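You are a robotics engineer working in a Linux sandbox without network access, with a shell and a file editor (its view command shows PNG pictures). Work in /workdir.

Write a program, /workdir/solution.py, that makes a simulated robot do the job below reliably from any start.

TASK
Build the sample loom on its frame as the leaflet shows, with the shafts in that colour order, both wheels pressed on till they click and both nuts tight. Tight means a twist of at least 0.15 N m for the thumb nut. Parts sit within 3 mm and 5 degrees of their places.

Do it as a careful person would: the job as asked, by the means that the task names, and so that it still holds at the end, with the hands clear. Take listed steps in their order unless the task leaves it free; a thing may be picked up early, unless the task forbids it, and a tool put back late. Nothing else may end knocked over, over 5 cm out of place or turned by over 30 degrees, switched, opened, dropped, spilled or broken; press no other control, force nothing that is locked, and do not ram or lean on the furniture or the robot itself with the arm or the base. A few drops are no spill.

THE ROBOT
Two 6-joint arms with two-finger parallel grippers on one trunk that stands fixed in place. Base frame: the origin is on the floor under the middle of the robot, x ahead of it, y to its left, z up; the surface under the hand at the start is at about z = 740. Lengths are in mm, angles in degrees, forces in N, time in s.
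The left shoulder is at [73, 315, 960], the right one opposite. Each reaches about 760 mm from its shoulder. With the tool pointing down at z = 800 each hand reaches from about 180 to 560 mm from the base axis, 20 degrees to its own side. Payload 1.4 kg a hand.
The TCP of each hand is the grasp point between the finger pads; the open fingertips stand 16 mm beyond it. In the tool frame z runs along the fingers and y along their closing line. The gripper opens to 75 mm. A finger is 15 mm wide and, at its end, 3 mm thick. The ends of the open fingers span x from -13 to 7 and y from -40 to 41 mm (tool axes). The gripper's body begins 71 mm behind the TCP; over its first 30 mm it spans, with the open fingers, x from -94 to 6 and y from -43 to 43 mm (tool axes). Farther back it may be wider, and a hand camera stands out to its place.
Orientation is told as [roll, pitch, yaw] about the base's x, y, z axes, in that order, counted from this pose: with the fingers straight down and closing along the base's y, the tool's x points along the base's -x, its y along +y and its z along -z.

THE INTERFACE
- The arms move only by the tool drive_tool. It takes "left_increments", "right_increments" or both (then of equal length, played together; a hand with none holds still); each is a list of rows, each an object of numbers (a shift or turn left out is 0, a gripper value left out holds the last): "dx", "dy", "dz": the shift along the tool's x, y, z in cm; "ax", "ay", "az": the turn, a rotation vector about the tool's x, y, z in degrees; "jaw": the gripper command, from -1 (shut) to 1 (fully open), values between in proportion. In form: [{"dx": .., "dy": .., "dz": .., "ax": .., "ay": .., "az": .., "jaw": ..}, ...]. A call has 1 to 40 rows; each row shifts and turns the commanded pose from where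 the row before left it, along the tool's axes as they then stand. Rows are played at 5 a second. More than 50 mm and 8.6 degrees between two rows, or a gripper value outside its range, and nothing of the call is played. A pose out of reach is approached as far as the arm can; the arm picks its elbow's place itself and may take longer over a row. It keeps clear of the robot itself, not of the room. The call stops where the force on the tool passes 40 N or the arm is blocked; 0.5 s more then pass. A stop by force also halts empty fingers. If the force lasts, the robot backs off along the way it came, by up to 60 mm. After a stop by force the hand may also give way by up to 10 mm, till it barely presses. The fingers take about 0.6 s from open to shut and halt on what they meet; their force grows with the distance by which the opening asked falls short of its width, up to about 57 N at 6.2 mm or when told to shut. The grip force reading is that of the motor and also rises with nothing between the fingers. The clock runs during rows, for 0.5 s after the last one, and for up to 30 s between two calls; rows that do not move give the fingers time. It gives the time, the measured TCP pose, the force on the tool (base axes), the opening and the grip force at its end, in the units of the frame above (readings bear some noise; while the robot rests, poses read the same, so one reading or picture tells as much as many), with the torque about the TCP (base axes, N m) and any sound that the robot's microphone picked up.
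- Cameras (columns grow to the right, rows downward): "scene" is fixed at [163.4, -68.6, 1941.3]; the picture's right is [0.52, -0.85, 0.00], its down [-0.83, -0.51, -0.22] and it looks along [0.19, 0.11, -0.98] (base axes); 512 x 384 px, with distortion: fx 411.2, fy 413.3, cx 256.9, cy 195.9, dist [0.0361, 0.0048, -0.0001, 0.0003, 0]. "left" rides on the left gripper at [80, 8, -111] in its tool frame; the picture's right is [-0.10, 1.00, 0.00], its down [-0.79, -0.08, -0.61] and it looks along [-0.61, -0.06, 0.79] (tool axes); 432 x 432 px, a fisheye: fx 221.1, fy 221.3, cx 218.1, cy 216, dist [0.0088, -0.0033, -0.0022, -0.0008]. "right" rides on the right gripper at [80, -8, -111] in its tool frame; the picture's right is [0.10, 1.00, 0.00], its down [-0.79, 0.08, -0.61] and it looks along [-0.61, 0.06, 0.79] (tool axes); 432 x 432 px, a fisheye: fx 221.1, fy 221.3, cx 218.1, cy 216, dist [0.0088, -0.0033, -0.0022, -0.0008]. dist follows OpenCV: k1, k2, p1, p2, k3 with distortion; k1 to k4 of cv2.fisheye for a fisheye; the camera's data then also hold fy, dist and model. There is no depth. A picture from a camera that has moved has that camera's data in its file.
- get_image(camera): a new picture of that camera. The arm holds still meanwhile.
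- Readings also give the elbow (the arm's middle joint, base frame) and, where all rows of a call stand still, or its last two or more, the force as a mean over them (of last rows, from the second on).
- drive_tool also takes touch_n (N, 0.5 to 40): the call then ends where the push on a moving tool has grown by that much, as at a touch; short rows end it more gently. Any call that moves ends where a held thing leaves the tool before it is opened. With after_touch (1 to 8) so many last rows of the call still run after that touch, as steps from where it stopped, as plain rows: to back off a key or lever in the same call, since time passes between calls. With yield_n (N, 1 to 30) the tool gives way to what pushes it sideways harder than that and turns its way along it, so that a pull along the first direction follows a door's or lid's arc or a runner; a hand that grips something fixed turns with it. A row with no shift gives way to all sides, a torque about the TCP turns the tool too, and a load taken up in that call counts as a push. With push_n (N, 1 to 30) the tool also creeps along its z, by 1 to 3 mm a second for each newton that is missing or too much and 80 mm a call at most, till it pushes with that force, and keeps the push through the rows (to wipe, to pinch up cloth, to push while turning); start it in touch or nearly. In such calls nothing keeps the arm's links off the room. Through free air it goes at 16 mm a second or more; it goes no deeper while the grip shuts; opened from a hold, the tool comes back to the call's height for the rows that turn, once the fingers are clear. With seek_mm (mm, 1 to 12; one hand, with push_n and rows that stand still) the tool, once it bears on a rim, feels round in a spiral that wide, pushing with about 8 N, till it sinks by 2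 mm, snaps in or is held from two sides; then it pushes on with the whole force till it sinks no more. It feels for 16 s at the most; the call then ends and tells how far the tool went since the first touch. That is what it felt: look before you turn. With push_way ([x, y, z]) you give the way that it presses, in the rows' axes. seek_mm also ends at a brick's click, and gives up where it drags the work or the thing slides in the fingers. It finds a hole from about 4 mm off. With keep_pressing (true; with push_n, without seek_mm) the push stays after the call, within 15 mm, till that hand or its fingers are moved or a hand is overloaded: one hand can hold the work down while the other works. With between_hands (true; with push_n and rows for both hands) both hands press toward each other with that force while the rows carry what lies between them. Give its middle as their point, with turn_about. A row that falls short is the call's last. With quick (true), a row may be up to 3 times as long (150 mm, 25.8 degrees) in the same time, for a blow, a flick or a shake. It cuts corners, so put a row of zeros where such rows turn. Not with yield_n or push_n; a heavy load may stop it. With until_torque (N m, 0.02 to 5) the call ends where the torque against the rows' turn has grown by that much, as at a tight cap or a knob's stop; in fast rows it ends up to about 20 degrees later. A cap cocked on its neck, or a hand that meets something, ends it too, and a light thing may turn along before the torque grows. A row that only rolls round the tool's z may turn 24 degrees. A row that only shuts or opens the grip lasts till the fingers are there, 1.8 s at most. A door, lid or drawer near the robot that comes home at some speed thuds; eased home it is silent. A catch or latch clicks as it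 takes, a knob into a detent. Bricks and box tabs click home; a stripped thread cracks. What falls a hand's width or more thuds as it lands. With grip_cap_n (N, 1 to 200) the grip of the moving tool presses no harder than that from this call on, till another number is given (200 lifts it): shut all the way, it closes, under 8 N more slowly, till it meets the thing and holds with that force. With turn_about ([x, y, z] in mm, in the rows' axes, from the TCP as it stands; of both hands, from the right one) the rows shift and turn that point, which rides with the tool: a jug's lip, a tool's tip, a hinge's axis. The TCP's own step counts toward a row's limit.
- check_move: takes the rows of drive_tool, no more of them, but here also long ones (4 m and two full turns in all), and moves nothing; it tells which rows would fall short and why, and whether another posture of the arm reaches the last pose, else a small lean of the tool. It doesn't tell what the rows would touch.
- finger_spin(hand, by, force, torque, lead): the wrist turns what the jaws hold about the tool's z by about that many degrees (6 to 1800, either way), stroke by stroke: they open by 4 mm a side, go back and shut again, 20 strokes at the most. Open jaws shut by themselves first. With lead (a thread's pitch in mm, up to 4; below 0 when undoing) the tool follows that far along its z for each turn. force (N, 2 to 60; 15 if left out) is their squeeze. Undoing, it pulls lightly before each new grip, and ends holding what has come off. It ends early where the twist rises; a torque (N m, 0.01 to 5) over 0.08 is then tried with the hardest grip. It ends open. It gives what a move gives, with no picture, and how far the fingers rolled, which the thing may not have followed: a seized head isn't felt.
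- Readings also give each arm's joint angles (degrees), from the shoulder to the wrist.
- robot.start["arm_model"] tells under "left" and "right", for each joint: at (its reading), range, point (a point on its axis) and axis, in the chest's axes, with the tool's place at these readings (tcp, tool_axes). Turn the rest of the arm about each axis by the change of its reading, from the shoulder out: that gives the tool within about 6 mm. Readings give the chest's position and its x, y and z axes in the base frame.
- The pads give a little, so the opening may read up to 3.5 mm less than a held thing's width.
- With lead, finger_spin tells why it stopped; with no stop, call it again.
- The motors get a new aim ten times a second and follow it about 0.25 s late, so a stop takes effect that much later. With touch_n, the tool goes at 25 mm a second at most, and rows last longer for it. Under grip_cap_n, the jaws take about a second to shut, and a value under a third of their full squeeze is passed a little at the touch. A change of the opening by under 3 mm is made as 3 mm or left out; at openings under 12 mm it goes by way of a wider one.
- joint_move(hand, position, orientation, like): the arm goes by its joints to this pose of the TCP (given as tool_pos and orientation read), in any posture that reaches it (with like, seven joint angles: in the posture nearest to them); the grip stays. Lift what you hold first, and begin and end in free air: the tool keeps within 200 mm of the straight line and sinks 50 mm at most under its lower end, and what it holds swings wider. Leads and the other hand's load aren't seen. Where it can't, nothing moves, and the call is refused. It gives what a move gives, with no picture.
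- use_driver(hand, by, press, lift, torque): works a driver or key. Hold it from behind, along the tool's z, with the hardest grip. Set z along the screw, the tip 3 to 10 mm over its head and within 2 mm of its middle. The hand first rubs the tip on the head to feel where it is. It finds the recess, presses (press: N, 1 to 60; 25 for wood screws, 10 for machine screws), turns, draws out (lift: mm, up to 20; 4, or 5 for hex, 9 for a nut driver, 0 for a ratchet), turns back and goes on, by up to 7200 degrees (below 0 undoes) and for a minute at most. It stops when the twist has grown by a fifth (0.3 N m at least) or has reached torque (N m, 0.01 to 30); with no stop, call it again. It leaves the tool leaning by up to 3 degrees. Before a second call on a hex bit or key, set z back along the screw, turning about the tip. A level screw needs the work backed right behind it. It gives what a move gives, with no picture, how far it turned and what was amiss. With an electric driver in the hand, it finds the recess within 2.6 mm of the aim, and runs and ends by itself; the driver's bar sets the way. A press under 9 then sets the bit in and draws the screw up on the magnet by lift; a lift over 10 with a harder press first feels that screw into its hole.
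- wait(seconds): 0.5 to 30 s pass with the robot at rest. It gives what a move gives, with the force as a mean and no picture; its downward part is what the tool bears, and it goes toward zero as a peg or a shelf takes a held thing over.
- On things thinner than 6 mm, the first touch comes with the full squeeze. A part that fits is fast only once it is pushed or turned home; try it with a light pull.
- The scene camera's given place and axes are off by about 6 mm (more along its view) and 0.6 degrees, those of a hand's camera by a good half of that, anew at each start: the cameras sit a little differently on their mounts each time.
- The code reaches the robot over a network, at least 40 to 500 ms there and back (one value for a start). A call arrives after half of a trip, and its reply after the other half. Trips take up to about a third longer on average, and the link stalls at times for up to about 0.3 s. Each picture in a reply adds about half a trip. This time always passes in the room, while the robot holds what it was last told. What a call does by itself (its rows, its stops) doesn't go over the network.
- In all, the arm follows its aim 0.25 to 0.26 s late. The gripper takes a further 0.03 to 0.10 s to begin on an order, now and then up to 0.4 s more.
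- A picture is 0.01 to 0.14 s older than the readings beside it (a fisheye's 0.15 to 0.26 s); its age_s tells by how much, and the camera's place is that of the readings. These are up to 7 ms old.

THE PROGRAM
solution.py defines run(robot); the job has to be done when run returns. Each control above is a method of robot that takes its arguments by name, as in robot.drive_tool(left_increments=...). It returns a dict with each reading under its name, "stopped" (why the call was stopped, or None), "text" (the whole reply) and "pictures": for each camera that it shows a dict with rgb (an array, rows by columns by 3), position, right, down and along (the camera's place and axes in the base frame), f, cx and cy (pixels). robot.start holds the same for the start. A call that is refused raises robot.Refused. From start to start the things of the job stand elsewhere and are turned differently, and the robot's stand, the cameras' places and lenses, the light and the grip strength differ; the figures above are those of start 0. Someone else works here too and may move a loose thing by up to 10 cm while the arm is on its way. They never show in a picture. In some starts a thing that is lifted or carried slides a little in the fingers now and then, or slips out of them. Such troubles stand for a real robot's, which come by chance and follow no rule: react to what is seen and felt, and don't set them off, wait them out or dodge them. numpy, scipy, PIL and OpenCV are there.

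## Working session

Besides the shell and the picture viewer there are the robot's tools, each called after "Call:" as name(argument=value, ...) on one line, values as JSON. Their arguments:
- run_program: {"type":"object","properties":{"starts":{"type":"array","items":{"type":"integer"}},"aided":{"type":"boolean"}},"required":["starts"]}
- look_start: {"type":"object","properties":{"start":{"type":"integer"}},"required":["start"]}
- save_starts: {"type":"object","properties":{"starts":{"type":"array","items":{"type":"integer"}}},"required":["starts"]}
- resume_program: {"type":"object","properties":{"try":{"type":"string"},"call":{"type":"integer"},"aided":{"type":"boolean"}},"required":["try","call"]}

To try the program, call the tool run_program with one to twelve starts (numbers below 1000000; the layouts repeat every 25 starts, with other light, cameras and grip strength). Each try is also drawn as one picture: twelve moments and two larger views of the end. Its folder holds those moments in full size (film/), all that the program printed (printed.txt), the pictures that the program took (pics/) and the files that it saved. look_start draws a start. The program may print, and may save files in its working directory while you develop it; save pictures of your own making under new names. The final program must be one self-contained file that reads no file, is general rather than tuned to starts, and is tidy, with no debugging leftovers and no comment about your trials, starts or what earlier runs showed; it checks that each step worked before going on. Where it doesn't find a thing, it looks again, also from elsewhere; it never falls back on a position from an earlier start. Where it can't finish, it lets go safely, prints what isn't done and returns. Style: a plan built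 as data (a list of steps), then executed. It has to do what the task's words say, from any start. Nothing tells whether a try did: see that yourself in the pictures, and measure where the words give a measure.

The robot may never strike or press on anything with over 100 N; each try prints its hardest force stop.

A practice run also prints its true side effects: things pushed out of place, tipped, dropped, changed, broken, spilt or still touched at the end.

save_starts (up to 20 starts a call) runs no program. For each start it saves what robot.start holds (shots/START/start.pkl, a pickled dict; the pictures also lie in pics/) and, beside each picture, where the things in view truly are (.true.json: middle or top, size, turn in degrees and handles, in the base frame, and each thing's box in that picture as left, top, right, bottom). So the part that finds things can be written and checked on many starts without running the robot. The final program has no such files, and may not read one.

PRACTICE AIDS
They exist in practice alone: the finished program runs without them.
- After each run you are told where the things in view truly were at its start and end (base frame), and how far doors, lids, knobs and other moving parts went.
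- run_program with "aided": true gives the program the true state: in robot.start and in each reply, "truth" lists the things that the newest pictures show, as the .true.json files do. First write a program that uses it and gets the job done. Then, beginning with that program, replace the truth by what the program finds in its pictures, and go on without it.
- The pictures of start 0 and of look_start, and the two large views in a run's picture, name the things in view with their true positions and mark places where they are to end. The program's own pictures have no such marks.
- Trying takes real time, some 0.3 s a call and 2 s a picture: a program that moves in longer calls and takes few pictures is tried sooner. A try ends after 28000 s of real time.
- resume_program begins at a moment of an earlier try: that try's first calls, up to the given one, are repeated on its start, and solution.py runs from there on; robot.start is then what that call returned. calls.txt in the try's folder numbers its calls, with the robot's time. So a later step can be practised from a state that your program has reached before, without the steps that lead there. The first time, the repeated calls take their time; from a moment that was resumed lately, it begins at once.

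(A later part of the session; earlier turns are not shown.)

```bash
cd /workdir && cat src/hand.py src/search.py src/arm.py src/grasps.py
```

```text
from track import *
import functools
from scipy.spatial.distance import cdist

# ---------------------------------------------------------------- the shape of the hand (tool axes)
FINGER_SECTIONS = np.array([(16, -9, 5.5, 3), (-12, -33, 5.5, 7.5), (-30, -50, 6.5, 14), (-46, -69, 7.5, 23), (-55, -92, 9, 27), (-72, -92, 9, 27)])


def finger_points(opening, step):
    """Points all over both fingers, from their sections (z, lowest x, highest x, thickness)."""
    points = []
    for z in np.union1d(np.linspace(16, -72, int(88 / step) + 1), [-55]):
        low, high, thick = (np.interp(-z, -FINGER_SECTIONS[:, 0], FINGER_SECTIONS[:, i]) for i in (1, 2, 3))
        points += [(x, y, z) for x in np.linspace(low, high, int((high - low) / step) + 2) for y in (0, thick)]
    one = np.array(points) + Y * opening / 2
    return one, one * (1, -1, 1)


HAND_BALLS = np.array([(x, y, -84, 15) for x in np.linspace(-82, -3, 5) for y in np.linspace(-29, 29, 4)]
                      + [(-44, 0, z, 31) for z in (-112, -132, -152, -175)] + [(x, 0, -126, 11) for x in (-5, 12, 29, 46, 63)]
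                      + [(88, y, -121, 19) for y in both(8)], float)
TABLE = Shape([box("table", (150, 1500), both(1500), (0, TABLE_Z))], 500)
STAND = Shape([box("black", (-200, 115), both(360), (0, 895))]
              + [box("black", (0, 125), (s * 245, s * 355), (895, 1005)) for s in both(1)], 500)
LEAFLET = Shape([box("cloth", (197, 400), both(240), (0, 80)), box("cloth", (215, 400), both(240), (80, 310))], 500)


def as_balls(points, radius=0.0):
    return np.c_[points, np.full(len(points), radius)]


def moved_balls(t, balls):
    return np.c_[apply(t, balls[:, :3]), balls[:, 3]]


@functools.lru_cache(maxsize=None)
def hand_balls(opening, step=8):
    return np.vstack([as_balls(np.vstack(finger_points(opening, step))), HAND_BALLS])


def arm_balls(hand, q, opening):
    """Balls (x, y, z, radius) that cover the hand, the wrist and the forearm."""
    links = link_poses(hand, q)
    forearm = as_balls(np.linspace((30, 0, 50), (215, 0, 60), 6), 38)
    wrist = np.array([(0, -14, 0, 32), (0, 14, 0, 32), (30, 0, 20, 35), (WRIST, 0, 45, 37), (WRIST, 0, 72, 37)], float)
    return np.vstack([moved_balls(links[-1], hand_balls(round(opening))), moved_balls(links[3], wrist), moved_balls(links[2], forearm)])


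def clearance(balls, bodies, enough=30.0):
    """The least gap between the balls and the bodies (shape, pose); no more than enough."""
    least = enough
    for shape, place in bodies:
        local = apply(inv(place), balls[:, :3])
        near = np.maximum(shape.bounds[0] - local, local - shape.bounds[1]).max(1) - balls[:, 3] < least
        if near.any():
            least = min(least, (shape.distance(local[near]) - balls[near, 3]).min())
    return least


def gap_between(a, b, enough=30.0):
    """The least gap between two sets of balls; no more than enough."""
    for _ in range(2):
        low, high = (b[:, :3] - b[:, 3:]).min(0) - enough, (b[:, :3] + b[:, 3:]).max(0) + enough
        a, b = b, a[((a[:, :3] + a[:, 3:] > low) & (a[:, :3] - a[:, 3:] < high)).all(1)]
        if not len(b):
            return enough
    return min(enough, (cdist(a[:, :3], b[:, :3]) - a[:, 3:] - b[:, 3]).min())


def outline_mask(picture, outlines):
    mask = np.zeros(picture.rgb.shape[:2], np.uint8)
    for points in outlines:
        if (points[:, 2] > 0).any():
            cv2.fillConvexPoly(mask, cv2.convexHull(np.round(picture.project(points[points[:, 2] > 0])).astype(np.int32)), 1)
    return cv2.dilate(mask, np.ones((7, 7))) > 0


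def own_hand_mask(picture, arm):
    palm = np.array([(x, y, z) for x in (-92, 7) for y in np.linspace(-48, 48, 9) for z in (-68, -110)])
    return outline_mask(picture, [apply(inv(arm.camera.value), points) for points in (*finger_points(arm.opening, 15), palm)])


def hands_mask(picture, arm):
    """The pixels in an arm's camera that its own hand and the other arm take up."""
    other, to_camera = arm.other, inv(arm.camera.place)
    outlines = [apply(to_camera @ other.place, points) for points in finger_points(other.opening, 15)]
    balls = moved_balls(to_camera, arm_balls(other.hand, other.joints, 0))
    outlines += [ball[:3] + ball[3] * unit(np.mgrid[-1:2, -1:2, -1:2].reshape(3, -1).T) for ball in balls[balls[:, 3] > 0]]
    return own_hand_mask(picture, arm) | outline_mask(picture, outlines)
from hand import *
import itertools

# ---------------------------------------------------------------- looking for a thing over a wide area
def outline_scores(picture, camera, edges, points, shifts):
    """How well the picture shows these edge samples (at points in the room) when moved by each shift."""
    pixels = picture.project(apply(inv(camera), points + shifts[:, None]))
    sides = np.stack([picture.sample(picture.coarse, pixels + s * edges["normal"]) for s in both(2.2)], 2)
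    step = sides[:, :, 1] - sides[:, :, 0]
    strength = (step * step * (1, 3, 3)).sum(2)
    own = edges["who"] >= 0
    misfit = ((((sides - edges["look"]) / (0.7, 0.16, 0.2)) ** 2).sum(3) * own).sum(2) / own.sum(1)
    in_view = picture.clearance(pixels) > 2
    return (in_view * strength / (strength + 0.25 ** 2) / (1 + (misfit / 4) ** 2)).sum(1) / np.maximum(in_view.sum(1), 0.7 * len(points))


def likely_places(picture, camera, root, group, stances, region):
    """Places for root, with its group, best first, from stances (poses over the origin) shifted within the region (table axes)."""
    found, rng, cell = [], np.random.default_rng(0), 90.0
    kept = root.parent, root.value
    fine = np.stack(np.meshgrid(*[np.arange(-cell / 2, cell / 2, 5.0)] * 2, [0]), -1).reshape(-1, 3)
    for x in np.arange(region[0][0], region[0][1], cell) + cell / 2:
        for y in np.arange(region[1][0], region[1][1], cell) + cell / 2:
            for stance in stances:
                root.parent, root.value = None, shifted(stance, (x, y, 0))
                bodies = [(t.shape, t.place) for t in group]
                edges = visible_edges(picture, camera, bodies, range(len(group)), 4.0, clip=False)
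                some = rng.permutation(len(edges["body"]))[:110]
                if len(some) >= 8:
                    edges = {name: values[some] for name, values in edges.items()}
                    points = np.array([apply(bodies[b][1], p) for b, p in zip(edges["body"], edges["point"])])
                    scores = outline_scores(picture, camera, edges, points, fine)
                    found += [(scores[i], shifted(root.value, fine[i])) for i in np.argsort(-scores)[:6]]
    root.parent, root.value = kept
    corners = []
    for score, place in sorted(found, key=lambda f: -f[0]):
        if all(np.abs(apply(place, root.shape.bounds) - other).max() > 12 for other in corners):
            corners.append(apply(place, root.shape.bounds))
            yield place


def search(belief, picture, camera, scene, table, root, group, stances, region, sigma, need):
    """Put root on the table where the picture shows it best, give or take sigma. Tells whether that is good enough."""
    before, parent, best = belief.save(), root.parent, (0, None)
    others = [(thing.shape, thing.place) for thing in scene if thing not in group and thing.kind not in ("tray", "rack")]
    places = likely_places(picture, inv(table.value) @ camera.place, root, group, stances, region)
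    for place in itertools.islice((p for p in places if clearance(as_balls(apply(table.value @ p, root.shape.skin), -4), others) > 0), 6):
        root.put(table, place, sigma, pose(turn=place[:3, :3].T))
        fit = track(belief, picture, camera, scene, group, need)
        share = fit.share * fit.seen / (fit.seen + 3)
        if share > best[0]:
            best = share, belief.save()
        belief.restore(before)
    picture.share = best[0]
    if best[0] < need:
        root.parent = parent
        return False
    belief.restore(best[1])
    return True
from search import *

# ---------------------------------------------------------------- moving an arm
STIFFNESS = np.array([80, 80, 80, 10, 10, 10]) * 1000.0
FRICTION_LAG, LAG_PER_NM = np.array([[0.2, 0.1, 0.6, 0.5, 0.3, 0.3], [0, 0.06, 0, 0.28, 0.3, 0]]) * DEG
WEIGHTS = {"roller": 1.3, "wheel": 0.35, "beam": 0.6, "post": 1.5, "top": 0.9, "nut": 0.4, "arm": 0.35, "reed": 0.5, "cap": 0.8,
           **dict.fromkeys(KNOBS, 0.5)}


class Trouble(Exception):
    """A move or a check did not come off; the step is to be tried again."""


def steps_between(hand, a, b, mm, degrees):
    """Joint angles from a to b, so spaced that the tool goes at most that far from one to the next."""
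    tools = [forward(hand, q) for q in np.linspace(a, b, 5)]
    twists = np.array([offset(s, t) for s, t in zip(tools, tools[1:])])
    count = 4 * max(np.linalg.norm(twists[:, :3], axis=1).max() / mm, np.linalg.norm(twists[:, 3:], axis=1).max() / DEG / degrees)
    return list(np.linspace(a, b, int(count) + 2)[1:])


class Arm(ArmModel):
    """Commands are kept as joint angles, since that is where friction and sag act."""

    def __init__(self, belief, robot, hand):
        super().__init__(belief, hand)
        self.robot, self.other, self.load, self.grasp, self.lens = robot, None, None, None, None
        self.command, self.trim, self.reply = None, np.zeros(6), robot.start
        self.take_reading(robot.start)

    def call(self, control, **arguments):
        reply = getattr(self.robot, control)(**arguments)
        for arm in (self, self.other):
            arm.reply = reply
            arm.take_reading(reply)
        return reply

    def jump(self, q):
        """Go to joint angles by the robot's own joint move, which also makes the command known."""
        tool = forward(self.hand, q)
        turn = Rotation.from_matrix(tool[:3, :3] @ POINTING_DOWN).as_euler("xyz", degrees=True)
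        self.call("joint_move", hand=self.hand, position=tool[:3, 3].tolist(), orientation=turn.tolist(),
                  like=np.insert(q / DEG, 2, 0).tolist())
        self.command = q

    def play(self, path, opening=None, **options):
        """Command these joint angles, one to a row."""
        for start in range(0, len(path), 40):
            tools = [forward(self.hand, q) for q in [self.command, *path[start:start + 40]]]
            jaw = {} if opening is None else {"jaw": min(opening / 37.5 - 1, 1.0)}
            rows = [dict(zip(("dx", "dy", "dz", "ax", "ay", "az"), (offset(a, b) / spread(10, 1)).tolist()), **jaw)
                    for a, b in zip(tools, tools[1:])]
            reply = self.call("drive_tool", **{self.hand + "_increments": rows}, **options)
            self.command = path[start:start + 40][-1]
            if reply["stopped"]:
                self.jump(self.q + self.sag(self.joints))
                raise Trouble(f"the {self.hand} arm was stopped: {reply['stopped']}")

    def set_jaws(self, opening, **options):
        self.play([self.command] * 2, opening, **options)

    def strain(self, joints, point, force):
        """How far the joints are to be commanded beyond where they stand to put a force on a point (tool axes)."""
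        turn = forward(self.hand, joints)[:3, :3]
        return jacobian(self.hand, joints).T @ np.r_[force, np.cross(turn @ point, force)] / STIFFNESS

    def sag(self, joints):
        if self.load is None:
            return np.zeros(6)
        return self.strain(joints, apply(self.load.value, self.load.shape.skin.mean(0)), Z * WEIGHTS[self.load.kind])

    def aim(self, joints):
        """The command that would hold these true joint angles if there were no friction."""
        return self.reading_at(joints) + self.sag(joints)

    def lag(self):
        return FRICTION_LAG + LAG_PER_NM * np.abs(self.burden(self.q))

    def relax(self):
        self.play([self.q + self.sag(self.joints)])

    def travel(self, corners, room, opening=None):
        """Pass through these joint angles, the faster the more room there is."""
        self.trim = np.zeros(6)
        for q in corners:
            lead = self.lag() * np.tanh((q - self.joints) / DEG)
            self.play(steps_between(self.hand, self.command, self.aim(q) + lead, 1.6 * room, room / 3), opening)

    def line(self, start, end, mm):
        """Commands along the straight line from one tool pose to another."""
        twist = offset(start, end)
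        count = int(max(np.linalg.norm(twist[:3]) / mm, np.linalg.norm(twist[3:]) / DEG / (mm / 2.5))) + 1
        joints, margin = self.solve(np.array([nudged(start, twist * part) for part in np.linspace(0, 1, count + 1)]))
        if margin[1:].min() < 0.3:
            raise Trouble(f"a straight move is out of the {self.hand} arm's reach")
        return np.array([self.aim(q) for q in joints])

    def follow(self, path, **options):
        self.play(steps_between(self.hand, self.command, path[0], 10, 4)[:-1] + list(path), **options)

    def glide(self, tool, mm=6.0, opening=None):
        """Go straight to a tool pose, leading each joint by its friction."""
        path = self.line(self.place, tool, mm)
        heading = np.tanh(np.diff(path, axis=0) * len(path) / (0.3 * DEG))
        self.follow(path[1:] + self.lag() * heading, opening=opening)

    def stroke(self, start, end, learn=0.0):
        """Run from one tool pose to another with every joint sliding, which lands far more exactly than creeping does.

        In free air, a share (learn) of the miss is kept to trim the next stroke."""
        path, lag = self.line(start, end, 2.5), self.lag()
        heading = np.where(path[-1] > path[0], 1, -1)
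        run_up = heading * np.maximum(2 * lag + 0.4 * DEG - np.abs(path[min(6, len(path) - 1)] - path[0]), 0)
        ramp = np.clip(1 - np.arange(-1, len(path)) / 6, 0, 1)[:, None]
        self.follow(np.vstack([path[:1], path]) + lag * heading + self.trim - run_up * ramp)
        self.trim = self.trim + learn * (path[-1] - self.aim(self.joints))

    def miss(self, tool):
        twist = offset(self.place, tool)
        return np.linalg.norm(twist[:3]) + 60 * np.linalg.norm(twist[3:])
from arm import *

# ---------------------------------------------------------------- ways to take hold of each kind of part
Grasp = collections.namedtuple("Grasp", "tool width cost family")


def sash_sites(height):
    return ([((0, y, height - 7), X, 8, abs(y) / 90) for y in (0, -45, 45, -75, 75, -100, 100)]
            + [((0, y, 50), X, 8, 2.0) for y in both(102)])


# Where the pads may meet a part: point, closing direction, width there, and how poor a hold that is.
SITES = {
    "roller": [((0, y, 0), X, 30, abs(y) / 40) for y in (0, -60, 60)],
    "wheel": [((0, y, 0), X, 48, abs(y) / 6) for y in (0, -3, 3)] + [((0, 0, 14), Y, 18, 0.3)],
    "beam": [((0, y, 9), axis, width, abs(y) / 50) for y in (0, -45, 45, -90, 90) for axis, width in ((X, 22), (Z, 18))],
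    "post": [((x, 0, z), Y, 24, abs(x) / 40 + (130 - z) / 80) for x in (0, -34, 34) for z in (130, 90, 55, 20)],
    "top": [((x, y, 6), Y, 39, 0.5 + abs(x) / 50) for x in (0, -25, 25) for y in both(108.5)]
    + [((x, y, 6), axis, width, 0.7 + abs(y) / 60) for x in both(44.5) for y in (0, -65, 65) for axis, width in ((X, 13), (Z, 12))]
    + [((x, y, 6), Z, 12, 1.5) for x in both(30) for y in both(112)],
    "nut": [((0, 0, 10), Y, 28, 0)],
    "arm": [((0, 0, z), axis, width, (82 - z) / 50) for z in (82, 50, 15) for axis, width in ((X, 26), (Y, 24))],
    "reed": sash_sites(93),
    "cap": [((0, y, 27), X, 14, abs(y) / 50) for y in (0, -25, 25)]
    + [((0, y, 9), axis, width, abs(y) / 50) for y in (-60, 60, -95, 95) for axis, width in ((X, 24), (Z, 18))],
    **{colour: sash_sites(100) + [((0, y, 176), X, 13, 0.4), ((0, y, 176), Y, 24, 0.4), ((0, y, 140), X, 8, 0.6)]
       for colour, y in KNOBS.items()}}
BITES = {3: 1.2, 6: 0.5, 11: 0.2, 17: 0.0}
ROUND_ABOUT = {"roller": Y, "wheel": Y, "nut": Z}
REVERSIBLE = "beam", "top", "cap", "reed"


def symmetries(kind):
    """The turns that leave a part the same, each with a cost."""
    if kind in ROUND_ABOUT:
        return [(pose(turn=rot(ROUND_ABOUT[kind] * a * DEG)), 0.0) for a in range(0, 360, 15)]
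    return [(np.eye(4), 0.0)] + [(yawed(0, 0, 0, 180), 0.3)] * (kind in REVERSIBLE)


@functools.lru_cache(maxsize=None)
def grasps_on(kind, shape):
    """Tool poses in the part's axes at which only the pads touch it, best first. A family differs only in its bite."""
    found, body = [], [(shape, np.eye(4))]
    ways = itertools.product(SITES[kind], (1,) if kind in ROUND_ABOUT else both(1), np.arange(0, 360, 10) * DEG)
    for family, ((point, closing, width, cost), sign, angle) in enumerate(ways):
        along = X if closing @ Z else -Z
        for bite, poor in BITES.items():
            tool = pose(point, np.c_[np.cross(sign * closing, along), sign * closing, along] @ rot(Y * angle)) @ pose((2.5, 0, bite - 16))
            if kind == "nut" and tool[2, 2] < 0:
                rise = 2.6 - apply(tool, finger_points(width, 8)[0])[:, 2].min()
                tool, poor = shifted(tool, Z * rise), max(rise, 0) / 2 + abs(bite - 6) / 10
            if clearance(moved_balls(tool, hand_balls(width + 6)), body, 3) > 2.4 and clearance(moved_balls(tool, HAND_BALLS), body, 9) > 8:
                found.append(Grasp(tool, width, cost + poor, family))
    return sorted((grasp for grasp in found if kind != "nut" or grasp.cost < 2.5), key=lambda grasp: grasp.cost)
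```

```bash
cd /workdir && cat src/plan.py src/steps.py
```

```text
from grasps import *
from scipy.sparse.csgraph import dijkstra

# ---------------------------------------------------------------- choosing holds, meeting places and routes
BACK_OFF, LIFT, JAW_ROOM, RELEASE_ROOM, PASS_COST = 50.0, 45.0, 16.0, 6.5, 5.0
Hold = collections.namedtuple("Hold", "cost arm grasp")


def backed(tool, distance=BACK_OFF):
    return tool @ pose((0, 0, -distance))


def balls_of(arm, q=None, opening=None):
    """Balls that cover an arm and what it holds, at joint angles q."""
    q = arm.joints if q is None else q
    balls = arm_balls(arm.hand, q, arm.opening if opening is None else opening)
    if arm.load is None:
        return balls
    return np.vstack([balls, as_balls(apply(forward(arm.hand, q) @ arm.load.value, arm.load.shape.skin), 1.0)])


def picking_stops(tool):
    """The poses that a hand goes through to take a part, each with the room left between part and jaws."""
    return [(tool, JAW_ROOM), (backed(tool), JAW_ROOM), (shifted(tool, Z * LIFT), 0)]


def placing_stops(back, tool):
    return [(tool, RELEASE_ROOM), (shifted(tool, back), 0), (shifted(tool, back / 2), 0), (backed(tool, 35), RELEASE_ROOM)]


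class Access:
    """How well an arm can use each grasp on a part at some place. Reach is worked out at once, room when asked for."""

    def __init__(self, arm, kind, place, grasps, stops, bodies):
        self.arm, self.grasps, self.bodies, self.known = arm, grasps, bodies, {}
        self.turns, extra = map(np.array, zip(*symmetries(kind)))
        tools, self.rooms = zip(*stops(place @ self.turns @ np.array([grasp.tool for grasp in grasps])[:, None]))
        self.joints, margin = arm.solve(np.stack(tools, 2))
        self.strain = np.where(margin.min(2) > 2.5, 12 / np.maximum(margin.min(2), 2.5) + extra, np.inf)
        self.bound = self.strain.min(1)

    def best(self, number):
        """The least cost of a grasp over the part's symmetries (infinite if there is no room), and that symmetry."""
        if number not in self.known:
            best = np.inf, None
            for k in np.argsort(self.strain[number]):
                if self.strain[number, k] >= best[0] - 0.2:
                    break
                gap = 10.0
                for q, room in zip(self.joints[number, k], self.rooms):
                    if gap > 1.6:
                        gap = clearance(arm_balls(self.arm.hand, q, min(self.grasps[number].width + room, 75)), self.bodies, gap)
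                if gap > 1.6 and self.strain[number, k] + 4 / gap - 0.4 < best[0]:
                    best = self.strain[number, k] + 4 / gap - 0.4, self.turns[k]
            self.known[number] = best
        return self.known[number]

    def hold(self, number, weight):
        """The hold by a grasp, with the part's symmetry worked in."""
        (cost, turn), grasp = self.best(number), self.grasps[number]
        return Hold(cost + weight * grasp.cost, self.arm, grasp._replace(tool=turn @ grasp.tool))

    def holds(self, weight):
        """The best hold of each family."""
        found = {}
        for number, grasp in enumerate(self.grasps):
            if grasp.family not in found and np.isfinite(self.bound[number]) and np.isfinite(self.best(number)[0]):
                found[grasp.family] = self.hold(number, weight)
        return list(found.values())


def direct_hold(picking, placing):
    """The best hold with which one arm can both take a part and fit it, in a list; an empty list if there is none."""
    bounds, found = picking.bound + placing.bound + 3 * np.array([grasp.cost for grasp in picking.grasps]), []
    for number in np.argsort(bounds):
        if bounds[number] >= (found[0].cost if found else np.inf):
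            break
        if np.isfinite(placing.best(number)[0]) and np.isfinite(picking.best(number)[0]):
            hold = picking.hold(number, 3)
            found = [min(found + [hold._replace(cost=hold.cost + placing.best(number)[0])], key=lambda h: h.cost)]
    return found


def hands_fit(a, b):
    """Whether two hands can hold one part by these grasps, and come and go."""
    for step, distances in ((40, [0]), (13, (0, 30))):
        swept = [np.vstack([moved_balls(backed(g.tool, d), hand_balls(min(g.width + JAW_ROOM, 75), step)) for d in distances]) for g in (a, b)]
        if gap_between(*swept, 12) < 11:
            return False
    return True


MEETING_TURNS = Rotation.random(1500, random_state=0).as_matrix()
MEETING_SPOTS = np.random.default_rng(0).uniform((260, -90, 960), (470, 90, 1160), (1500, 3))


def meeting_place(giver, taker, shape, bodies):
    """A pose in free air for a part at which both holds are within easy reach, or None."""
    places = np.tile(np.eye(4), (len(MEETING_TURNS), 1, 1))
    places[:, :3, :3] = MEETING_TURNS
    places[:, :3, 3] = MEETING_SPOTS - MEETING_TURNS @ (giver.grasp.tool[:3, 3] + taker.grasp.tool[:3, 3]) / 2
    joints, margins = zip(*(hold.arm.solve(backed(places @ hold.grasp.tool, d)) for hold in (giver, taker) for d in (0, BACK_OFF)))
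    margin = np.min(margins, 0)
    for k in np.argsort(-margin)[:min(12, (margin > 8).sum())]:
        a, a_back, b, b_back = (arm_balls(hold.arm.hand, q[k], hold.grasp.width) for hold, q in zip((giver, giver, taker, taker), joints))
        if clearance(np.vstack([a, a_back, b, b_back, as_balls(apply(places[k], shape.skin))]), bodies) > 25 and (
                min(gap_between(a, b), gap_between(a_back, b), gap_between(a, b_back)) > 11):
            return places[k]
    return None


def relay(part, firsts, lasts, bodies):
    """The cheapest chain of holds found from one of firsts to one of lasts, passed from hand to hand up to three times."""
    turns = [turn for turn, _ in symmetries(part.kind)[::2 if part.kind in ROUND_ABOUT else 1]]

    def turned(holds):
        return [hold._replace(grasp=hold.grasp._replace(tool=turn @ hold.grasp.tool)) for hold in holds for turn in turns]

    def passes(chains, holds, scatter):
        """Longer chains, cheap ones first."""
        costs = np.add.outer([sum(h.cost for h in chain) for chain in chains], [h.cost for h in holds])
        costs += scatter * np.random.default_rng(0).uniform(size=costs.shape)
        costs[np.equal.outer([chain[-1].arm.hand for chain in chains], [h.arm.hand for h in holds])] = np.inf
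        tried = 0
        for i, j in zip(*np.unravel_index(np.argsort(costs, None)[:min(5000, np.isfinite(costs).sum())], costs.shape)):
            if tried < 150 and hands_fit(chains[i][-1].grasp, holds[j].grasp):
                tried += 1
                if meeting_place(chains[i][-1], holds[j], part.shape, bodies) is not None:
                    yield chains[i] + [holds[j]]

    chains, lasts = [[hold] for hold in firsts], turned(lasts)
    for _ in range(3 if firsts and lasts else 0):
        found = [chain for scatter in (0.3, 6) for chain in itertools.islice(passes(chains, lasts, scatter), 1)]
        if found:
            return min(found, key=lambda chain: sum(h.cost for h in chain))
        between = [Hold(grasp.cost, arm, grasp) for grasp in grasps_on(part.kind, part.shape) for arm in (firsts[0].arm, firsts[0].arm.other)]
        chains = list(itertools.islice(passes(chains, turned(between), 4), 40))
        if not chains:
            break
    return []


def route(arm, goal, bodies, opening=None):
    """Joint angles to pass through, in straight lines, on a free way to the goal, and the room (mm) kept on that way."""
    other, rng, gaps = balls_of(arm.other), np.random.default_rng(0), {}

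    def gap(q):
        if q.tobytes() not in gaps:
            balls = balls_of(arm, q, opening)
            gaps[q.tobytes()] = min(clearance(balls, bodies), gap_between(balls, other))
        return gaps[q.tobytes()]

    ends = [(forward(arm.hand, q), gap(q)) for q in (arm.joints, goal)]

    def free(q, wish):
        tool = forward(arm.hand, q)
        return gap(q) >= min(wish, *(room - 1.5 + 0.1 * max(np.linalg.norm(offset(end, tool)[:3]) - 40, 0) for end, room in ends))

    def joined(a, b, wish):
        path = steps_between(arm.hand, a, b, 12, 3)
        return all(free(path[i], wish) for i in rng.permutation(len(path)))

    def waypoints():
        for (tool, _), height in itertools.product(ends, (50, 110, 170, 240)):
            yield from (shifted(tool, Z * height), backed(tool, height), shifted(backed(tool, 60), Z * height))
        while True:
            tool, size = forward(arm.hand, arm.joints + rng.choice([0, 1, rng.uniform()]) * (goal - arm.joints)), rng.uniform(0.2, 1)
            yield shifted(nudged(tool, rng.normal(size=6) * spread(0, 25 * size)), rng.normal((-40, 0, 170), 80) * size)

    for wish, count in ((22, 0), (22, 60), (14, 110), (7, 220)):
        solved = map(arm.solve, itertools.islice(waypoints(), count * 5))
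        nodes = [arm.joints, goal, *itertools.islice((q for q, margin in solved if margin > 2.5 and free(q, wish)), count)]
        lengths, checked = cdist(nodes, nodes, "euclidean", w=(4, 4, 3, 1.5, 1, 1)) ** 1.25 + 0.15, set()
        for _ in range(2 * count + 1):
            total, before = dijkstra(lengths, indices=0, return_predecessors=True)
            if not np.isfinite(total[1]):
                break
            way = [1] if count else [0, 1]
            while way[0] != 0:
                way.insert(0, before[way[0]])
            for a, b in zip(way, way[1:]):
                if (a, b) not in checked and not joined(nodes[a], nodes[b], wish):
                    lengths[a, b] = lengths[b, a] = 0
                    break
                checked.add((a, b))
            else:
                corners = [nodes[i] for i in way]
                for k in range(len(corners) - 2, 0, -1):
                    if joined(corners[k - 1], corners[k + 1], wish):
                        del corners[k]
                return corners[1:], wish
    raise Trouble(f"found no free way for the {arm.hand} arm")
from bench import *

# ---------------------------------------------------------------- the leaflet, as data
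# part: what to fit; seat: its pose on the frame; way: the direction in which it goes home; depth: how far it goes in;
# mates: points on the part and what each of them enters; finish: what makes it fast.
Step = collections.namedtuple("Step", "part seat way depth mates finish", defaults=[None])
SIDES = {"left": SIDE_Y, "right": -SIDE_Y}
CASTLE_TOP = RAIL_TOP + POST_HEIGHT


def upright(name, x, tenon):
    return [Step(f"{side} {name}", yawed(x, y, RAIL_TOP, 180 * (y < 0)), -Z, TENON, [((t, 0, -TENON), "frame") for t in both(tenon)])
            for side, y in SIDES.items()]


def across(name, x, z, depth, reach, support):
    return Step(name, yawed(x, 0, z), -Z, depth,
                [((0, np.sign(y) * reach, 0), f"{side} {support}" if support else "frame") for side, y in SIDES.items()])


PLAN = [
    *[across(f"{end} roller", x, AXLE_HEIGHT, 31, 110, None) for end, x in ROLLER_X.items()],
    *[Step(f"{end} wheel", yawed(x, -136, AXLE_HEIGHT), Y, 14, [((0, 9, 0), f"{end} roller")], "press") for end, x in ROLLER_X.items()],
    *[across(f"{end} beam", BEAM_X[end], CORNER_TOP, 15, SIDE_Y, None) for end in ("back", "front")],
    *upright("post", POST_X, 25),
    *[across(f"{colour} shaft", POST_X + GROOVES[colour], RAIL_TOP, POST_HEIGHT, 106, "post") for colour in ("blue", "green", "yellow", "red")],
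    across("castle top", POST_X, CASTLE_TOP, 24, SIDE_Y, "post"),
    *[Step(f"{side} nut", yawed(POST_X, y, CASTLE_TOP + 12), -Z, 12, [((0, 0, 0), f"{side} post")], "screw") for side, y in SIDES.items()],
    *upright("beater arm", ARM_X, 7),
    across("reed", ARM_X, RAIL_TOP, ARM_HEIGHT, 106, "beater arm"),
    across("beater cap", ARM_X, RAIL_TOP + ARM_HEIGHT, 13, 117, "beater arm")]
SEATS = {step.part: step.seat for step in PLAN}
```

```bash
cd /workdir && cat src/bench.py
```

```text
from plan import *

# ---------------------------------------------------------------- the workbench: what is on it, and looking at it
def aimed(position, heading, tilt):
    """A tool pose that leans forward from straight down by tilt, toward a heading (degrees)."""
    return pose(position, rot(Z * heading * DEG) @ rot(-Y * tilt * DEG) @ POINTING_DOWN)


PARKED = {hand: aimed((260, -520 * s, 1080), -35 * s, 25) for hand, s in SIDE.items()}
FIXTURE_AREAS = {"frame": ((300, 570), (-280, 80)), "tray": ((280, 550), (-610, -250)), "rack": ((160, 430), (50, 410))}
SURVEY = [
    ("right", aimed((450, -100, 1010), 20, 18), "frame"), ("right", aimed((470, -430, 990), -10, 15), "tray"),
    ("right", aimed((420, -300, 1010), 55, 35), "frame"), ("right", aimed((420, -280, 1000), -55, 25), "tray"),
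    ("right", aimed((330, -450, 1000), 40, 50), None), ("right", aimed((330, -200, 1010), -25, 40), None),
    ("left", aimed((440, 220, 1050), -10, 20), "rack"), ("left", aimed((400, 150, 1070), -70, 30), "frame"),
    ("left", aimed((440, 180, 1060), 25, 30), "rack"), ("left", aimed((300, 380, 1070), -35, 50), None),
    ("left", aimed((520, 100, 1060), -25, 40), None), ("left", aimed((300, 120, 1080), 15, 40), None)]
IN_HOLDER, LYING_STILL = spread((1.2, 1.5, 0.3), (0.3, 0.5, 0.6)), spread((1.0, 1.0, 0.4), (0.3, 0.3, 0.6))
ON_SOMETHING, STEADY = spread((5, 5, 6), (3, 3, 5)), spread(0.15, 0.1)


def stances_of(part, ups):
    """The ways for a part to lie over the table's origin with one of these directions of its own upward."""
    found = []
    for up in ups:
        turn, axis = Rotation.align_vectors([Z], [up])[0].as_matrix(), ROUND_ABOUT.get(part.kind)
        corners = part.shape.bounds @ turn.T
        stance = pose((*-corners.mean(0)[:2], TABLE_Z + 6 - corners[:, 2].min()), turn)
        sweep = 1 if axis is not None and abs(axis @ up) > 0.9 else 180 if part.kind in (*REVERSIBLE, "wheel") and up @ Z > 0.9 else 360
        found += [yawed(0, 0, 0, a) @ stance for a in range(0, sweep, 8)]
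    return found


def resting_ups(part):
    """The directions of a part that may point upward once it has come to rest."""
    size = np.ptp(part.shape.bounds, axis=0)
    ups = [s * axis for axis, height in zip(np.eye(3), size) for s in both(1) if height < 2.2 * size.min()]
    if part.kind in ROUND_ABOUT:
        return [X] + [up for up in ups if up @ ROUND_ABOUT[part.kind] > 0]
    return ups


class Bench:
    def __init__(self, robot):
        self.belief, shapes = Belief(), kit_shapes()
        self.arms = {hand: Arm(self.belief, robot, hand) for hand in SIDE}
        self.arms["left"].other, self.arms["right"].other = self.arms["right"], self.arms["left"]
        self.table = Thing(self.belief, "table", None, None, np.eye(4), spread(0, 0))
        self.table.loosen(spread((0, 0, 4), (0.7, 0.7, 0)), pose((100, 0, TABLE_Z)))
        self.fixtures = {kind: Thing(self.belief, kind, shapes[kind], self.table, np.eye(4), spread(0, 0)) for kind in FIXTURE_AREAS}
        self.parts = {name: Thing(self.belief, kind, shapes[kind], self.fixtures[fixture], place, IN_HOLDER)
                      for name, (kind, fixture, place) in PACKING.items()}
        self.frame, self.scene, self.lay = self.fixtures["frame"], [], {}

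    def bodies(self, *without):
        """All that stands still, as (shape, pose)."""
        standing = [(t.shape, t.place) for t in self.scene if t not in without and not isinstance(t.parent, Arm)]
        return standing + [(TABLE, self.table.place), (STAND, np.eye(4))] + [(LEAFLET, self.frame.place)] * (self.frame in self.scene)

    def move(self, arm, tool, opening=None):
        """Take an arm to a tool pose through free air, parking the other arm if that is in the way."""
        goal, margin = arm.solve(tool)
        if margin < 1:
            raise Trouble(f"a pose is out of the {arm.hand} arm's reach")
        widest = None if opening is None else max(opening, arm.opening)
        arm.travel(*route(arm, goal, self.bodies(), widest), opening)

    def park(self, arm):
        if arm.miss(PARKED[arm.hand]) > 40:
            self.move(arm, PARKED[arm.hand])

    def make_room(self, arm, tool):
        """Park the other arm unless it is well clear of this arm's way to a pose."""
        way = np.linspace(arm.joints, arm.solve(tool)[0], 6)
        if min(gap_between(balls_of(arm, q), balls_of(arm.other), 90) for q in way) < 80:
            self.park(arm.other)

    def snap(self, *arms):
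        """New pictures, with all that stands still fitted to them."""
        arms[0].call("wait", seconds=0.5)
        pictures = []
        for arm in arms:
            arm.lens = arm.robot.get_image(camera=arm.hand)["pictures"][arm.hand]
            pictures.append(Picture(arm.lens, functools.partial(hands_mask, arm=arm)))
        return pictures

    def landmarks(self, arm, *without):
        near = [t for t in self.scene if t.kind in FIXTURE_AREAS or np.linalg.norm(t.place[:3, 3] - arm.camera.place[:3, 3]) < 420]
        return [t for t in near if t not in without and not isinstance(t.parent, Arm)]

    def orient(self, arm, picture, *without):
        """Correct an arm's errors by the things that stand still; a poor fit is tried again with more doubt."""
        before, fits = self.belief.save(), []
        for doubt in (0, 3):
            self.belief.restore(before)
            arm.doubt(doubt)
            fits.append((track(self.belief, picture, arm.camera, self.scene, self.landmarks(arm, *without), 0.3), self.belief.save()))
            if fits[0][0].share > 0.68:
                break
        fit, after = fits[-1] if fits[-1][0].share > max(fits[0][0].share + 0.04, 0.3) else fits[0]
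        self.belief.restore(after)
        return fit

    def look(self, arms, part, doubts, axes=np.eye(4)):
        """Fit a part to new pictures, trying each doubt about its pose; tells the share of its edges that was found."""
        pictures = self.snap(*arms)
        for arm, picture in zip(arms, pictures):
            self.orient(arm, picture, part)
        before, best = self.belief.save(), None
        for wider, doubt in enumerate(doubts):
            part.loosen(doubt, axes)
            fits = sorted(zip(arms, pictures), key=lambda view: -self.in_view(part, *view))
            fits = [track(self.belief, picture, arm.camera, self.scene, [part], 0.3) for arm, picture in fits]
            seen = sum(fit.seen for fit in fits)
            share = sum(fit.seen * fit.share for fit in fits) / (seen + 1)
            if best is None or share > best[0] + 0.08:
                best = share, self.belief.save(), seen, wider
            self.belief.restore(before)
            if share > 0.75:
                break
        self.belief.restore(best[1])
        self.note("look", part, pictures, best)
        return best[0]

    def in_view(self, part, arm, picture):
        bodies = [(t.shape, t.place) for t in self.scene]
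        return boldness(visible_edges(picture, arm.camera.place, bodies, [self.scene.index(part)])).sum()

    def note(self, *what):
        pass

    def lookouts(self, arm, points, count, ranges=(130, 380), beside_other=True):
        """Tool poses, with their joint angles, in free air from which an arm's camera has one of the points in the clear part of its view."""
        rng, size = np.random.default_rng(int(arm.reply["time_s"])), 25000
        cameras = np.tile(np.eye(4), (size, 1, 1))
        cameras[:, :3, :3] = Rotation.random(size, random_state=rng).as_matrix()
        sights = unit(np.c_[rng.uniform(-0.4, 0.4, size), rng.uniform(-0.7, -0.15, size), np.ones(size)])
        toward = np.einsum("nij,nj->ni", cameras[:, :3, :3], sights)
        cameras[:, :3, 3] = rng.choice([*points, points.mean(0)], size) - toward * rng.uniform(*ranges, (size, 1))
        tools = cameras @ inv(arm.camera.value)
        joints, margin = arm.solve(tools)
        bodies, other = self.bodies(), balls_of(arm.other)

        def free(k):
            balls = balls_of(arm, joints[k])
            return (not beside_other or gap_between(balls, other, 50) > 45) and clearance(balls, bodies) > 24

        return [(tools[k], joints[k]) for k in itertools.islice(filter(free, np.flatnonzero((margin > 6) & (toward[:, 2] < 0.1))), count)]

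    def viewpoint(self, arm, part, points, reference):
        """A tool pose from which a picture will best tell where these points on the part lie on the reference."""
        choices = self.lookouts(arm, apply(part.place, points), 20)
        if not choices:
            raise Trouble(f"found no place for the {arm.hand} arm to look from")
        return min(choices, key=lambda c: self.doubt_after(arm, c[1], part, points, reference) + 0.004 * np.abs(c[1] - arm.joints).sum())[0]

    def doubt_after(self, arm, q, part, points, reference):
        """How unsure (mm) the points would be after a picture from these joint angles."""
        saved, reading = self.belief.save(), arm.q
        arm.q = arm.reading_at(q)
        arm.slacken(0.0)
        part.loosen(spread(0.7, 0.4))
        picture = Picture(arm.lens, functools.partial(hands_mask, arm=arm))
        edges, _, rows, gain = linearised(self.belief, picture, arm.camera, self.scene, [part, reference])
        weight = boldness(edges) / (EDGE_SIGMA ** 2 * SAMPLES_PER_FACT * 2)
        self.belief.learn(gain, np.eye(rows.shape[1]) + rows.T @ (rows * weight[:, None]))
        link = part.relative_to(reference)[1]
        links = np.vstack([adjoint(pose(-np.array(point, float)))[:3] @ link for point in points])
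        doubt = np.sqrt(np.trace(links @ self.belief.cov @ links.T) / len(points))
        self.belief.restore(saved)
        arm.q = reading
        return doubt

    def shown(self, arm, picture, tool, points):
        """How well (0 if not at all) each point would show in an arm's camera from a tool pose."""
        camera = tool @ arm.camera.value
        local = apply(inv(camera), points)
        ranges = np.linalg.norm(local, axis=1)
        free = cast([(t.shape, t.place) for t in self.scene], camera, unit(local))[0] > ranges - 12
        return free * (picture.clearance(picture.project(local)) > 12) * np.minimum(300 * (camera[2, 3] - points[:, 2]) / ranges ** 2, 1)

    def go_and_see(self, points, weights, avoid=None):
        """Move the arm whose camera can show these points best, not from a place to avoid. Gives the arm and how well each shows."""
        pictures = {arm: Picture(arm.lens, functools.partial(own_hand_mask, arm=arm)) for arm in self.arms.values() if arm.load is None}
        views = [(arm, tool, self.shown(arm, picture, tool, points)) for arm, picture in pictures.items()
                 for tool, _ in self.lookouts(arm, points, 25, (180, 380), False)
                 if avoid is None or np.linalg.norm((tool @ arm.camera.value)[:3, 3] - avoid) > 130]
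        if not views:
            raise Trouble("found no place to look from")
        arm, tool, shown = max(views, key=lambda view: view[2] @ weights)
        self.make_room(arm, tool)
        self.move(arm, tool, 75)
        return arm, shown

    def confirm(self, part, avoid, doubt):
        """Look at a part from a new side; tells whether it is there."""
        points = apply(part.place, part.shape.skin[::len(part.shape.skin) // 30 + 1])
        return self.look([self.go_and_see(points, np.ones(len(points)), avoid)[0]], part, [STEADY, doubt]) > 0.55

    def find(self, part, reach, stances, views=4):
        """Search for a part round the place where it was last known to be."""
        self.scene, last = [thing for thing in self.scene if thing is not part], inv(self.table.place) @ part.place
        region = apply(last, part.shape.bounds.mean(0))[:2, None] + both(reach)
        points = apply(self.table.place, [(x, y, TABLE_Z + 18) for x in np.linspace(*region[0], 8) for y in np.linspace(*region[1], 8)])
        weights = np.exp(-(np.linalg.norm(points - points.mean(0), axis=1) / reach) ** 2)
        for _ in range(views):
            arm, shown = self.go_and_see(points, weights)
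            weights *= 1 - 0.9 * shown
            picture, = self.snap(arm)
            self.orient(arm, picture)
            found = search(self.belief, picture, arm.camera, self.scene + [part], self.table, part, [part], stances, region, ON_SOMETHING, 0.55)
            self.note("found", part, [picture])
            if found:
                self.scene.append(part)
                if self.confirm(part, arm.camera.place[:3, 3], spread(3, 2)):
                    return True
                self.scene.remove(part)
        part.put(self.table, last, ON_SOMETHING)
        return False

    def find_strays(self):
        """The castle top and the nuts are not always in their holders."""
        for part in self.parts.values():
            if part not in self.scene:
                self.scene.append(part)
                if not self.confirm(part, None, spread((6, 6, 2), 1)):
                    self.find(part, 225 if part.kind == "nut" else 135, stances_of(part, [Z]))

    def survey(self):
        """Find the frame, the tray and the rack, and learn the arms' errors from views all round."""
        for arm in self.arms.values():
            arm.jump(arm.q + np.array([0, 0, -4, -6, 0, 0]) * DEG)
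        self.park(self.arms["left"])
        stances = [yawed(0, 0, TABLE_Z, a) for a in range(-15, 16, 3)]
        for hand, tool, kind in SURVEY:
            arm = self.arms[hand]
            self.park(arm.other)
            self.move(arm, tool, 75)
            picture, = self.snap(arm)
            fixture = self.fixtures.get(kind)
            if fixture is not None and fixture not in self.scene:
                group = [fixture] + [t for t in self.parts.values() if t.parent is fixture and t.kind not in ("top", "nut")]
                if search(self.belief, picture, arm.camera, self.scene + group, self.table, fixture, group, stances, FIXTURE_AREAS[kind],
                          spread((20, 20, 0.2), (0.02, 0.02, 6)), 0.45):
                    self.scene += group
                self.note("found", fixture, [picture])
            elif self.scene:
                self.note("survey", self.orient(arm, picture), [picture])
        missing = [kind for kind, fixture in self.fixtures.items() if fixture not in self.scene]
        if missing:
            raise Trouble("did not find the " + " or the ".join(missing))
        self.find_strays()
```

```bash
cd /workdir && cat src/build.py
```

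```text
from steps import *

# ---------------------------------------------------------------- taking parts and fitting them
IN_JAWS, SLID, SLID_FAR = spread((1.2, 0.7, 1.2), (0.8, 2.0, 0.8)), spread((0.5, 0.1, 0.5), (0.15, 0.5, 0.15)), spread((6, 0.5, 6), (1, 9, 1))


class Builder(Bench):
    def hover(self, step):
        """From the seat back to where the part is lined up (room axes)."""
        clear = 62 if step.part == "castle top" else step.depth + 16
        return -self.frame.place[:3, :3] @ step.way * clear

    def seat(self, step, height=0.0):
        """The part's pose at a height short of its seat, led by where its mates truly are."""
        seat = self.frame.place @ shifted(step.seat, -step.way * height)
        points = apply(seat, [point for point, _ in step.mates])
        led = np.array([point if mate == "frame" else self.lead(mate, point) for point, (_, mate) in zip(points, step.mates)])
        way = self.frame.place[:3, :3] @ step.way
        led -= np.outer((led - points) @ way, way)
        turn = rot(np.cross(unit(points[-1] - points[0]), unit(led[-1] - led[0])))
        return pose(led.mean(0) + turn @ (seat[:3, 3] - points.mean(0)), turn @ seat[:3, :3])

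    def lead(self, name, point):
        """Where a point goes that belongs to a fitted part, given how that part truly sits."""
        nominal = self.frame.place @ SEATS[name]
        return apply(self.parts[name].place @ self.nearest_turn(self.parts[name], nominal) @ inv(nominal), point)

    @staticmethod
    def nearest_turn(part, place):
        """The symmetry of a part that brings it nearest to a pose."""
        turn = part.place[:3, :3].T @ place[:3, :3]
        if part.kind in ROUND_ABOUT:
            axis = ROUND_ABOUT[part.kind]
            *vector, scalar = Rotation.from_matrix(turn).as_quat()
            return pose(turn=rot(axis * 2 * np.arctan2(axis @ vector, scalar)))
        return max((s for s, _ in symmetries(part.kind)), key=lambda s: np.trace(s[:3, :3].T @ turn))

    def off_seat(self, step):
        """The twist from the seat to the part, in the frame's axes."""
        part, seat = self.parts[step.part], self.frame.place @ step.seat
        return np.kron(np.eye(2), step.seat[:3, :3]) @ offset(seat, part.place @ self.nearest_turn(part, seat))

    def access(self, arm, step, grasps):
        part = self.parts[step.part]
        return Access(arm, part.kind, self.seat(step), grasps, functools.partial(placing_stops, self.hover(step)), self.bodies(part))

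    def chain(self, step):
        """The holds, in order, that take a part from where it is to its seat."""
        part = self.parts[step.part]
        grasps, bodies, direct = grasps_on(part.kind, part.shape), self.bodies(part), []
        placing = [self.access(arm, step, grasps) for arm in self.arms.values()]
        if isinstance(part.parent, Arm):
            firsts = [Hold(0.0, part.parent, part.parent.grasp._replace(tool=inv(part.value)))]
            if self.access(part.parent, step, [firsts[0].grasp]).holds(0):
                return firsts
        else:
            picking = [Access(arm, part.kind, part.place, grasps, picking_stops, bodies) for arm in self.arms.values()]
            direct = sorted((hold for pair in zip(picking, placing) for hold in direct_hold(*pair)), key=lambda hold: hold.cost)[:1]
            if direct and direct[0].cost < PASS_COST + 2:
                return direct
            firsts = [hold for access in picking for hold in access.holds(1)]
        chains = [direct, relay(part, firsts, [hold for access in placing for hold in access.holds(2)], bodies)]
        if not any(chains):
            raise Trouble("found no way to hold it that reaches its place")
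        return min(filter(None, chains), key=lambda chain: sum(hold.cost + PASS_COST for hold in chain))

    def lose(self, part):
        """Give up the belief that a part is held, or lies where it lay."""
        for arm in self.arms.values():
            arm.load = None if arm.load is part else arm.load
        part.put(self.table, inv(self.table.place) @ part.place, ON_SOMETHING)
        self.scene = [thing for thing in self.scene if thing is not part]

    def holds(self, arm):
        return arm.load is not None and -5 < arm.opening - arm.grasp.width < 3.5

    def check_grip(self, arm):
        if not self.holds(arm):
            raise Trouble(f"the {arm.hand} hand does not hold it (opening {arm.opening:.0f} mm)")

    def find_again(self, part):
        """Look where a part last lay, then round about, lying as it did, then farther and lying in any way."""
        last = inv(self.table.place) @ part.place
        lay = self.lay.get(part, last)
        if np.linalg.norm((last - lay)[:2, 3]) < 60:
            part.put(self.table, lay, LYING_STILL)
            self.scene.append(part)
            if self.confirm(part, None, spread((6, 6, 3), 3)):
                return
            part.put(self.table, last, ON_SOMETHING)
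        up = np.eye(3)[np.abs(lay[2, :3]).argmax()]
        if not (self.find(part, 135, stances_of(part, [up * np.sign(up @ lay[2, :3])]), 2)
                or self.find(part, 180, stances_of(part, resting_ups(part)), 3)):
            raise Trouble("did not find it")

    def look_held(self, arm, *helpers, doubt=SLID):
        self.check_grip(arm)
        return self.look([arm, *helpers], arm.load, [doubt, SLID_FAR], inv(arm.load.value))

    def close_on(self, part, hold):
        """From in front of a part: look, go in and shut the jaws on it. Gives the tool's pose on the part."""
        arm, grasp = hold.arm, hold.grasp

        def tool_at(distance):
            return backed(part.place @ grasp.tool, distance)

        for doubts in ([spread(1, 1), spread(4, 3)], [STEADY, spread(3, 3)]):
            if self.look([arm], part, doubts) < 0.4:
                if not isinstance(part.parent, Arm):
                    self.lose(part)
                raise Trouble("it is not where it was")
            if arm.miss(tool_at(24)) > 4:
                arm.stroke(tool_at(BACK_OFF), tool_at(24), 0.7)
        for _ in range(3):
            arm.stroke(tool_at(38), tool_at(0))
            miss = offset(tool_at(0), arm.place)
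            self.note("closing", miss / spread(1, 1), arm.trim / DEG)
            if np.linalg.norm(miss[:3] * (1, 1, 0.7)) < 3.5:
                break
            arm.glide(backed(arm.place, 30))
            arm.stroke(tool_at(BACK_OFF), tool_at(24), 0.7)
        arm.set_jaws(0)
        return nudged(grasp.tool, miss * (1, 0, 1, 0, 1, 0))

    def attach(self, part, hold, tool):
        part.put(hold.arm, inv(tool), IN_JAWS, tool)
        hold.arm.load, hold.arm.grasp = part, hold.grasp
        self.check_grip(hold.arm)

    def pick(self, part, hold):
        arm, self.lay[part] = hold.arm, inv(self.table.place) @ part.place
        self.park(arm.other)
        self.move(arm, backed(part.place @ hold.grasp.tool), min(hold.grasp.width + JAW_ROOM, 75))
        self.attach(part, hold, self.close_on(part, hold))
        up, skin = self.table.place[:3, 2], apply(part.place, part.shape.skin)
        rise = next((h for h in np.arange(LIFT, 180, 10) if clearance(as_balls(skin + up * h), self.bodies(), 7) > 6), LIFT)
        arm.glide(shifted(arm.place, up * rise))
        self.look_held(arm)

    def let_go(self, arm):
        arm.load = None
        arm.play([arm.command, arm.q, arm.q], min(arm.grasp.width + RELEASE_ROOM, 75))

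    def pass_over(self, part, giver, taker):
        place = meeting_place(giver, taker, part.shape, self.bodies())
        if place is None:
            raise Trouble("found no place to pass it from hand to hand")
        self.park(taker.arm)
        self.move(giver.arm, place @ giver.grasp.tool)
        self.look_held(giver.arm)
        self.move(taker.arm, backed(part.place @ taker.grasp.tool), min(taker.grasp.width + JAW_ROOM, 75))
        self.look_held(giver.arm, taker.arm)
        tool = self.close_on(part, taker)
        if abs(taker.arm.opening - taker.grasp.width) > 5:
            raise Trouble("the second hand missed it")
        self.let_go(giver.arm)
        self.attach(part, taker, tool)
        giver.arm.glide(backed(giver.arm.place))
        self.look_held(taker.arm, giver.arm)

    def fetch(self, step):
        """Get the part into the hand that will fit it."""
        part = self.parts[step.part]
        if part not in self.scene:
            self.find_again(part)
        for _ in range(6):
            chain = self.chain(step)
            self.note("chain", chain)
            if not isinstance(part.parent, Arm):
                self.pick(part, chain[0])
            elif len(chain) == 1:
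                return chain[0].arm
            else:
                self.pass_over(part, *chain[:2])
        raise Trouble("could not get a hold on it that suits its place")

    def line_up(self, step, arm):
        """Bring the held part in front of its seat, with the other hand's camera on it; gives its tool pose by height."""
        part, helper = arm.load, arm.other
        turn = self.access(arm, step, [arm.grasp._replace(tool=inv(part.value))]).best(0)[1]

        def tool_at(height):
            return self.seat(step, height) @ turn @ inv(part.value)

        self.park(helper)
        self.move(arm, tool_at(np.linalg.norm(self.hover(step)) + 10))
        self.look_held(arm)
        arm.glide(tool_at(step.depth + 8))
        self.move(helper, self.viewpoint(helper, part, [point for point, _ in step.mates], self.frame), 75)
        return tool_at

    def misses(self, step):
        """For each mating point: how far it is beside its way in, and how far short of its seat (frame axes)."""
        part = self.parts[step.part]
        points, seat = [point for point, _ in step.mates], self.seat(step)
        now = apply(part.place @ self.nearest_turn(part, seat), points)
        heights = (apply(seat, points) - now) @ self.frame.place[:3, :3] @ step.way
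        wanted = apply(self.seat(step, np.clip(heights.mean(), 0, step.depth)), points)
        aside = (now - wanted) @ self.frame.place[:3, :3]
        return aside - np.outer(aside @ step.way, step.way), heights

    def gauge(self, step, arm, doubt=SLID):
        self.look_held(arm, arm.other, doubt=doubt)
        aside, heights = self.misses(step)
        self.note("   at", aside[:, :2] if step.way[2] else aside, heights, np.array(arm.reply[arm.hand + "_mean force"]), arm.trim / DEG)
        return np.linalg.norm(aside, axis=1).max(), heights

    def enter(self, step, arm, tool_at, scatter):
        """Rehearse the stroke just short of the way in, then carry it through, shifted by the scatter."""
        mouth = step.depth
        for learn in (0.7, 0.5, 0.4):
            arm.stroke(tool_at(mouth + 27), tool_at(mouth + 5), learn)
            aside, heights = self.gauge(step, arm, STEADY)
            if aside < 1.6 and np.ptp(heights) < 3:
                break
        self.note("enter")
        through = 18 if arm.load.kind == "roller" else 10
        arm.stroke(nudged(tool_at(mouth + 24), scatter), nudged(tool_at(mouth - through), scatter))
        return self.gauge(step, arm)[1].max() < mouth - through + 5.5

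    def send_home(self, step, arm, tool_at):
        """Lower a part that has entered; tells whether it got to its seat."""
        height, stalls = self.misses(step)[1].max(), 0
        while height > 2.0 and stalls < 3:
            self.note("home")
            arm.glide(tool_at(max(height - 60, 15) if height > 40 else -3 - 6 * stalls), 3.0)
            before, height = height, self.gauge(step, arm)[1].max()
            stalls += height > 0.6 * before and height > before - 15
        return height < 3.0

    def insert(self, step, arm):
        tool_at, rng = self.line_up(step, arm), np.random.default_rng(int(arm.reply["time_s"]))
        for attempt in range(6):
            if self.enter(step, arm, tool_at, rng.normal(size=6) * spread(0.5, 0.2) * min(attempt, 2)) and self.send_home(step, arm, tool_at):
                return
            arm.glide(tool_at(step.depth + 10), 4.0)
        raise Trouble("it would not go in")

    def release(self, step, arm):
        part = arm.load
        arm.relax()
        part.put(self.frame, inv(self.frame.place) @ part.place, LYING_STILL)
        self.let_go(arm)
        arm.glide(backed(arm.place, 35))
        self.look([arm, arm.other], part, [STEADY, spread(3, 2)])
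        self.note("released", self.off_seat(step) / spread(1, 1))

    def fit(self, step):
        arm = self.fetch(step)
        self.insert(step, arm)
        self.release(step, arm)

    def recover(self):
        """After trouble: forget what has left a hand, and draw empty hands back."""
        for arm in self.arms.values():
            if arm.load is not None and not self.holds(arm):
                self.lose(arm.load)
            if arm.load is None and clearance(balls_of(arm), self.bodies()) < 25:
                arm.set_jaws(min(max(arm.opening, arm.grasp.width + RELEASE_ROOM if arm.grasp else 0), 75))
                try:
                    arm.glide(backed(arm.place, 35))
                except Trouble:
                    pass

    def carry_out(self, step):
        for attempt in range(5):
            try:
                return self.fit(step)
            except Trouble as trouble:
                self.note("TROUBLE", str(trouble))
                last = trouble
                self.recover()
        raise last
```

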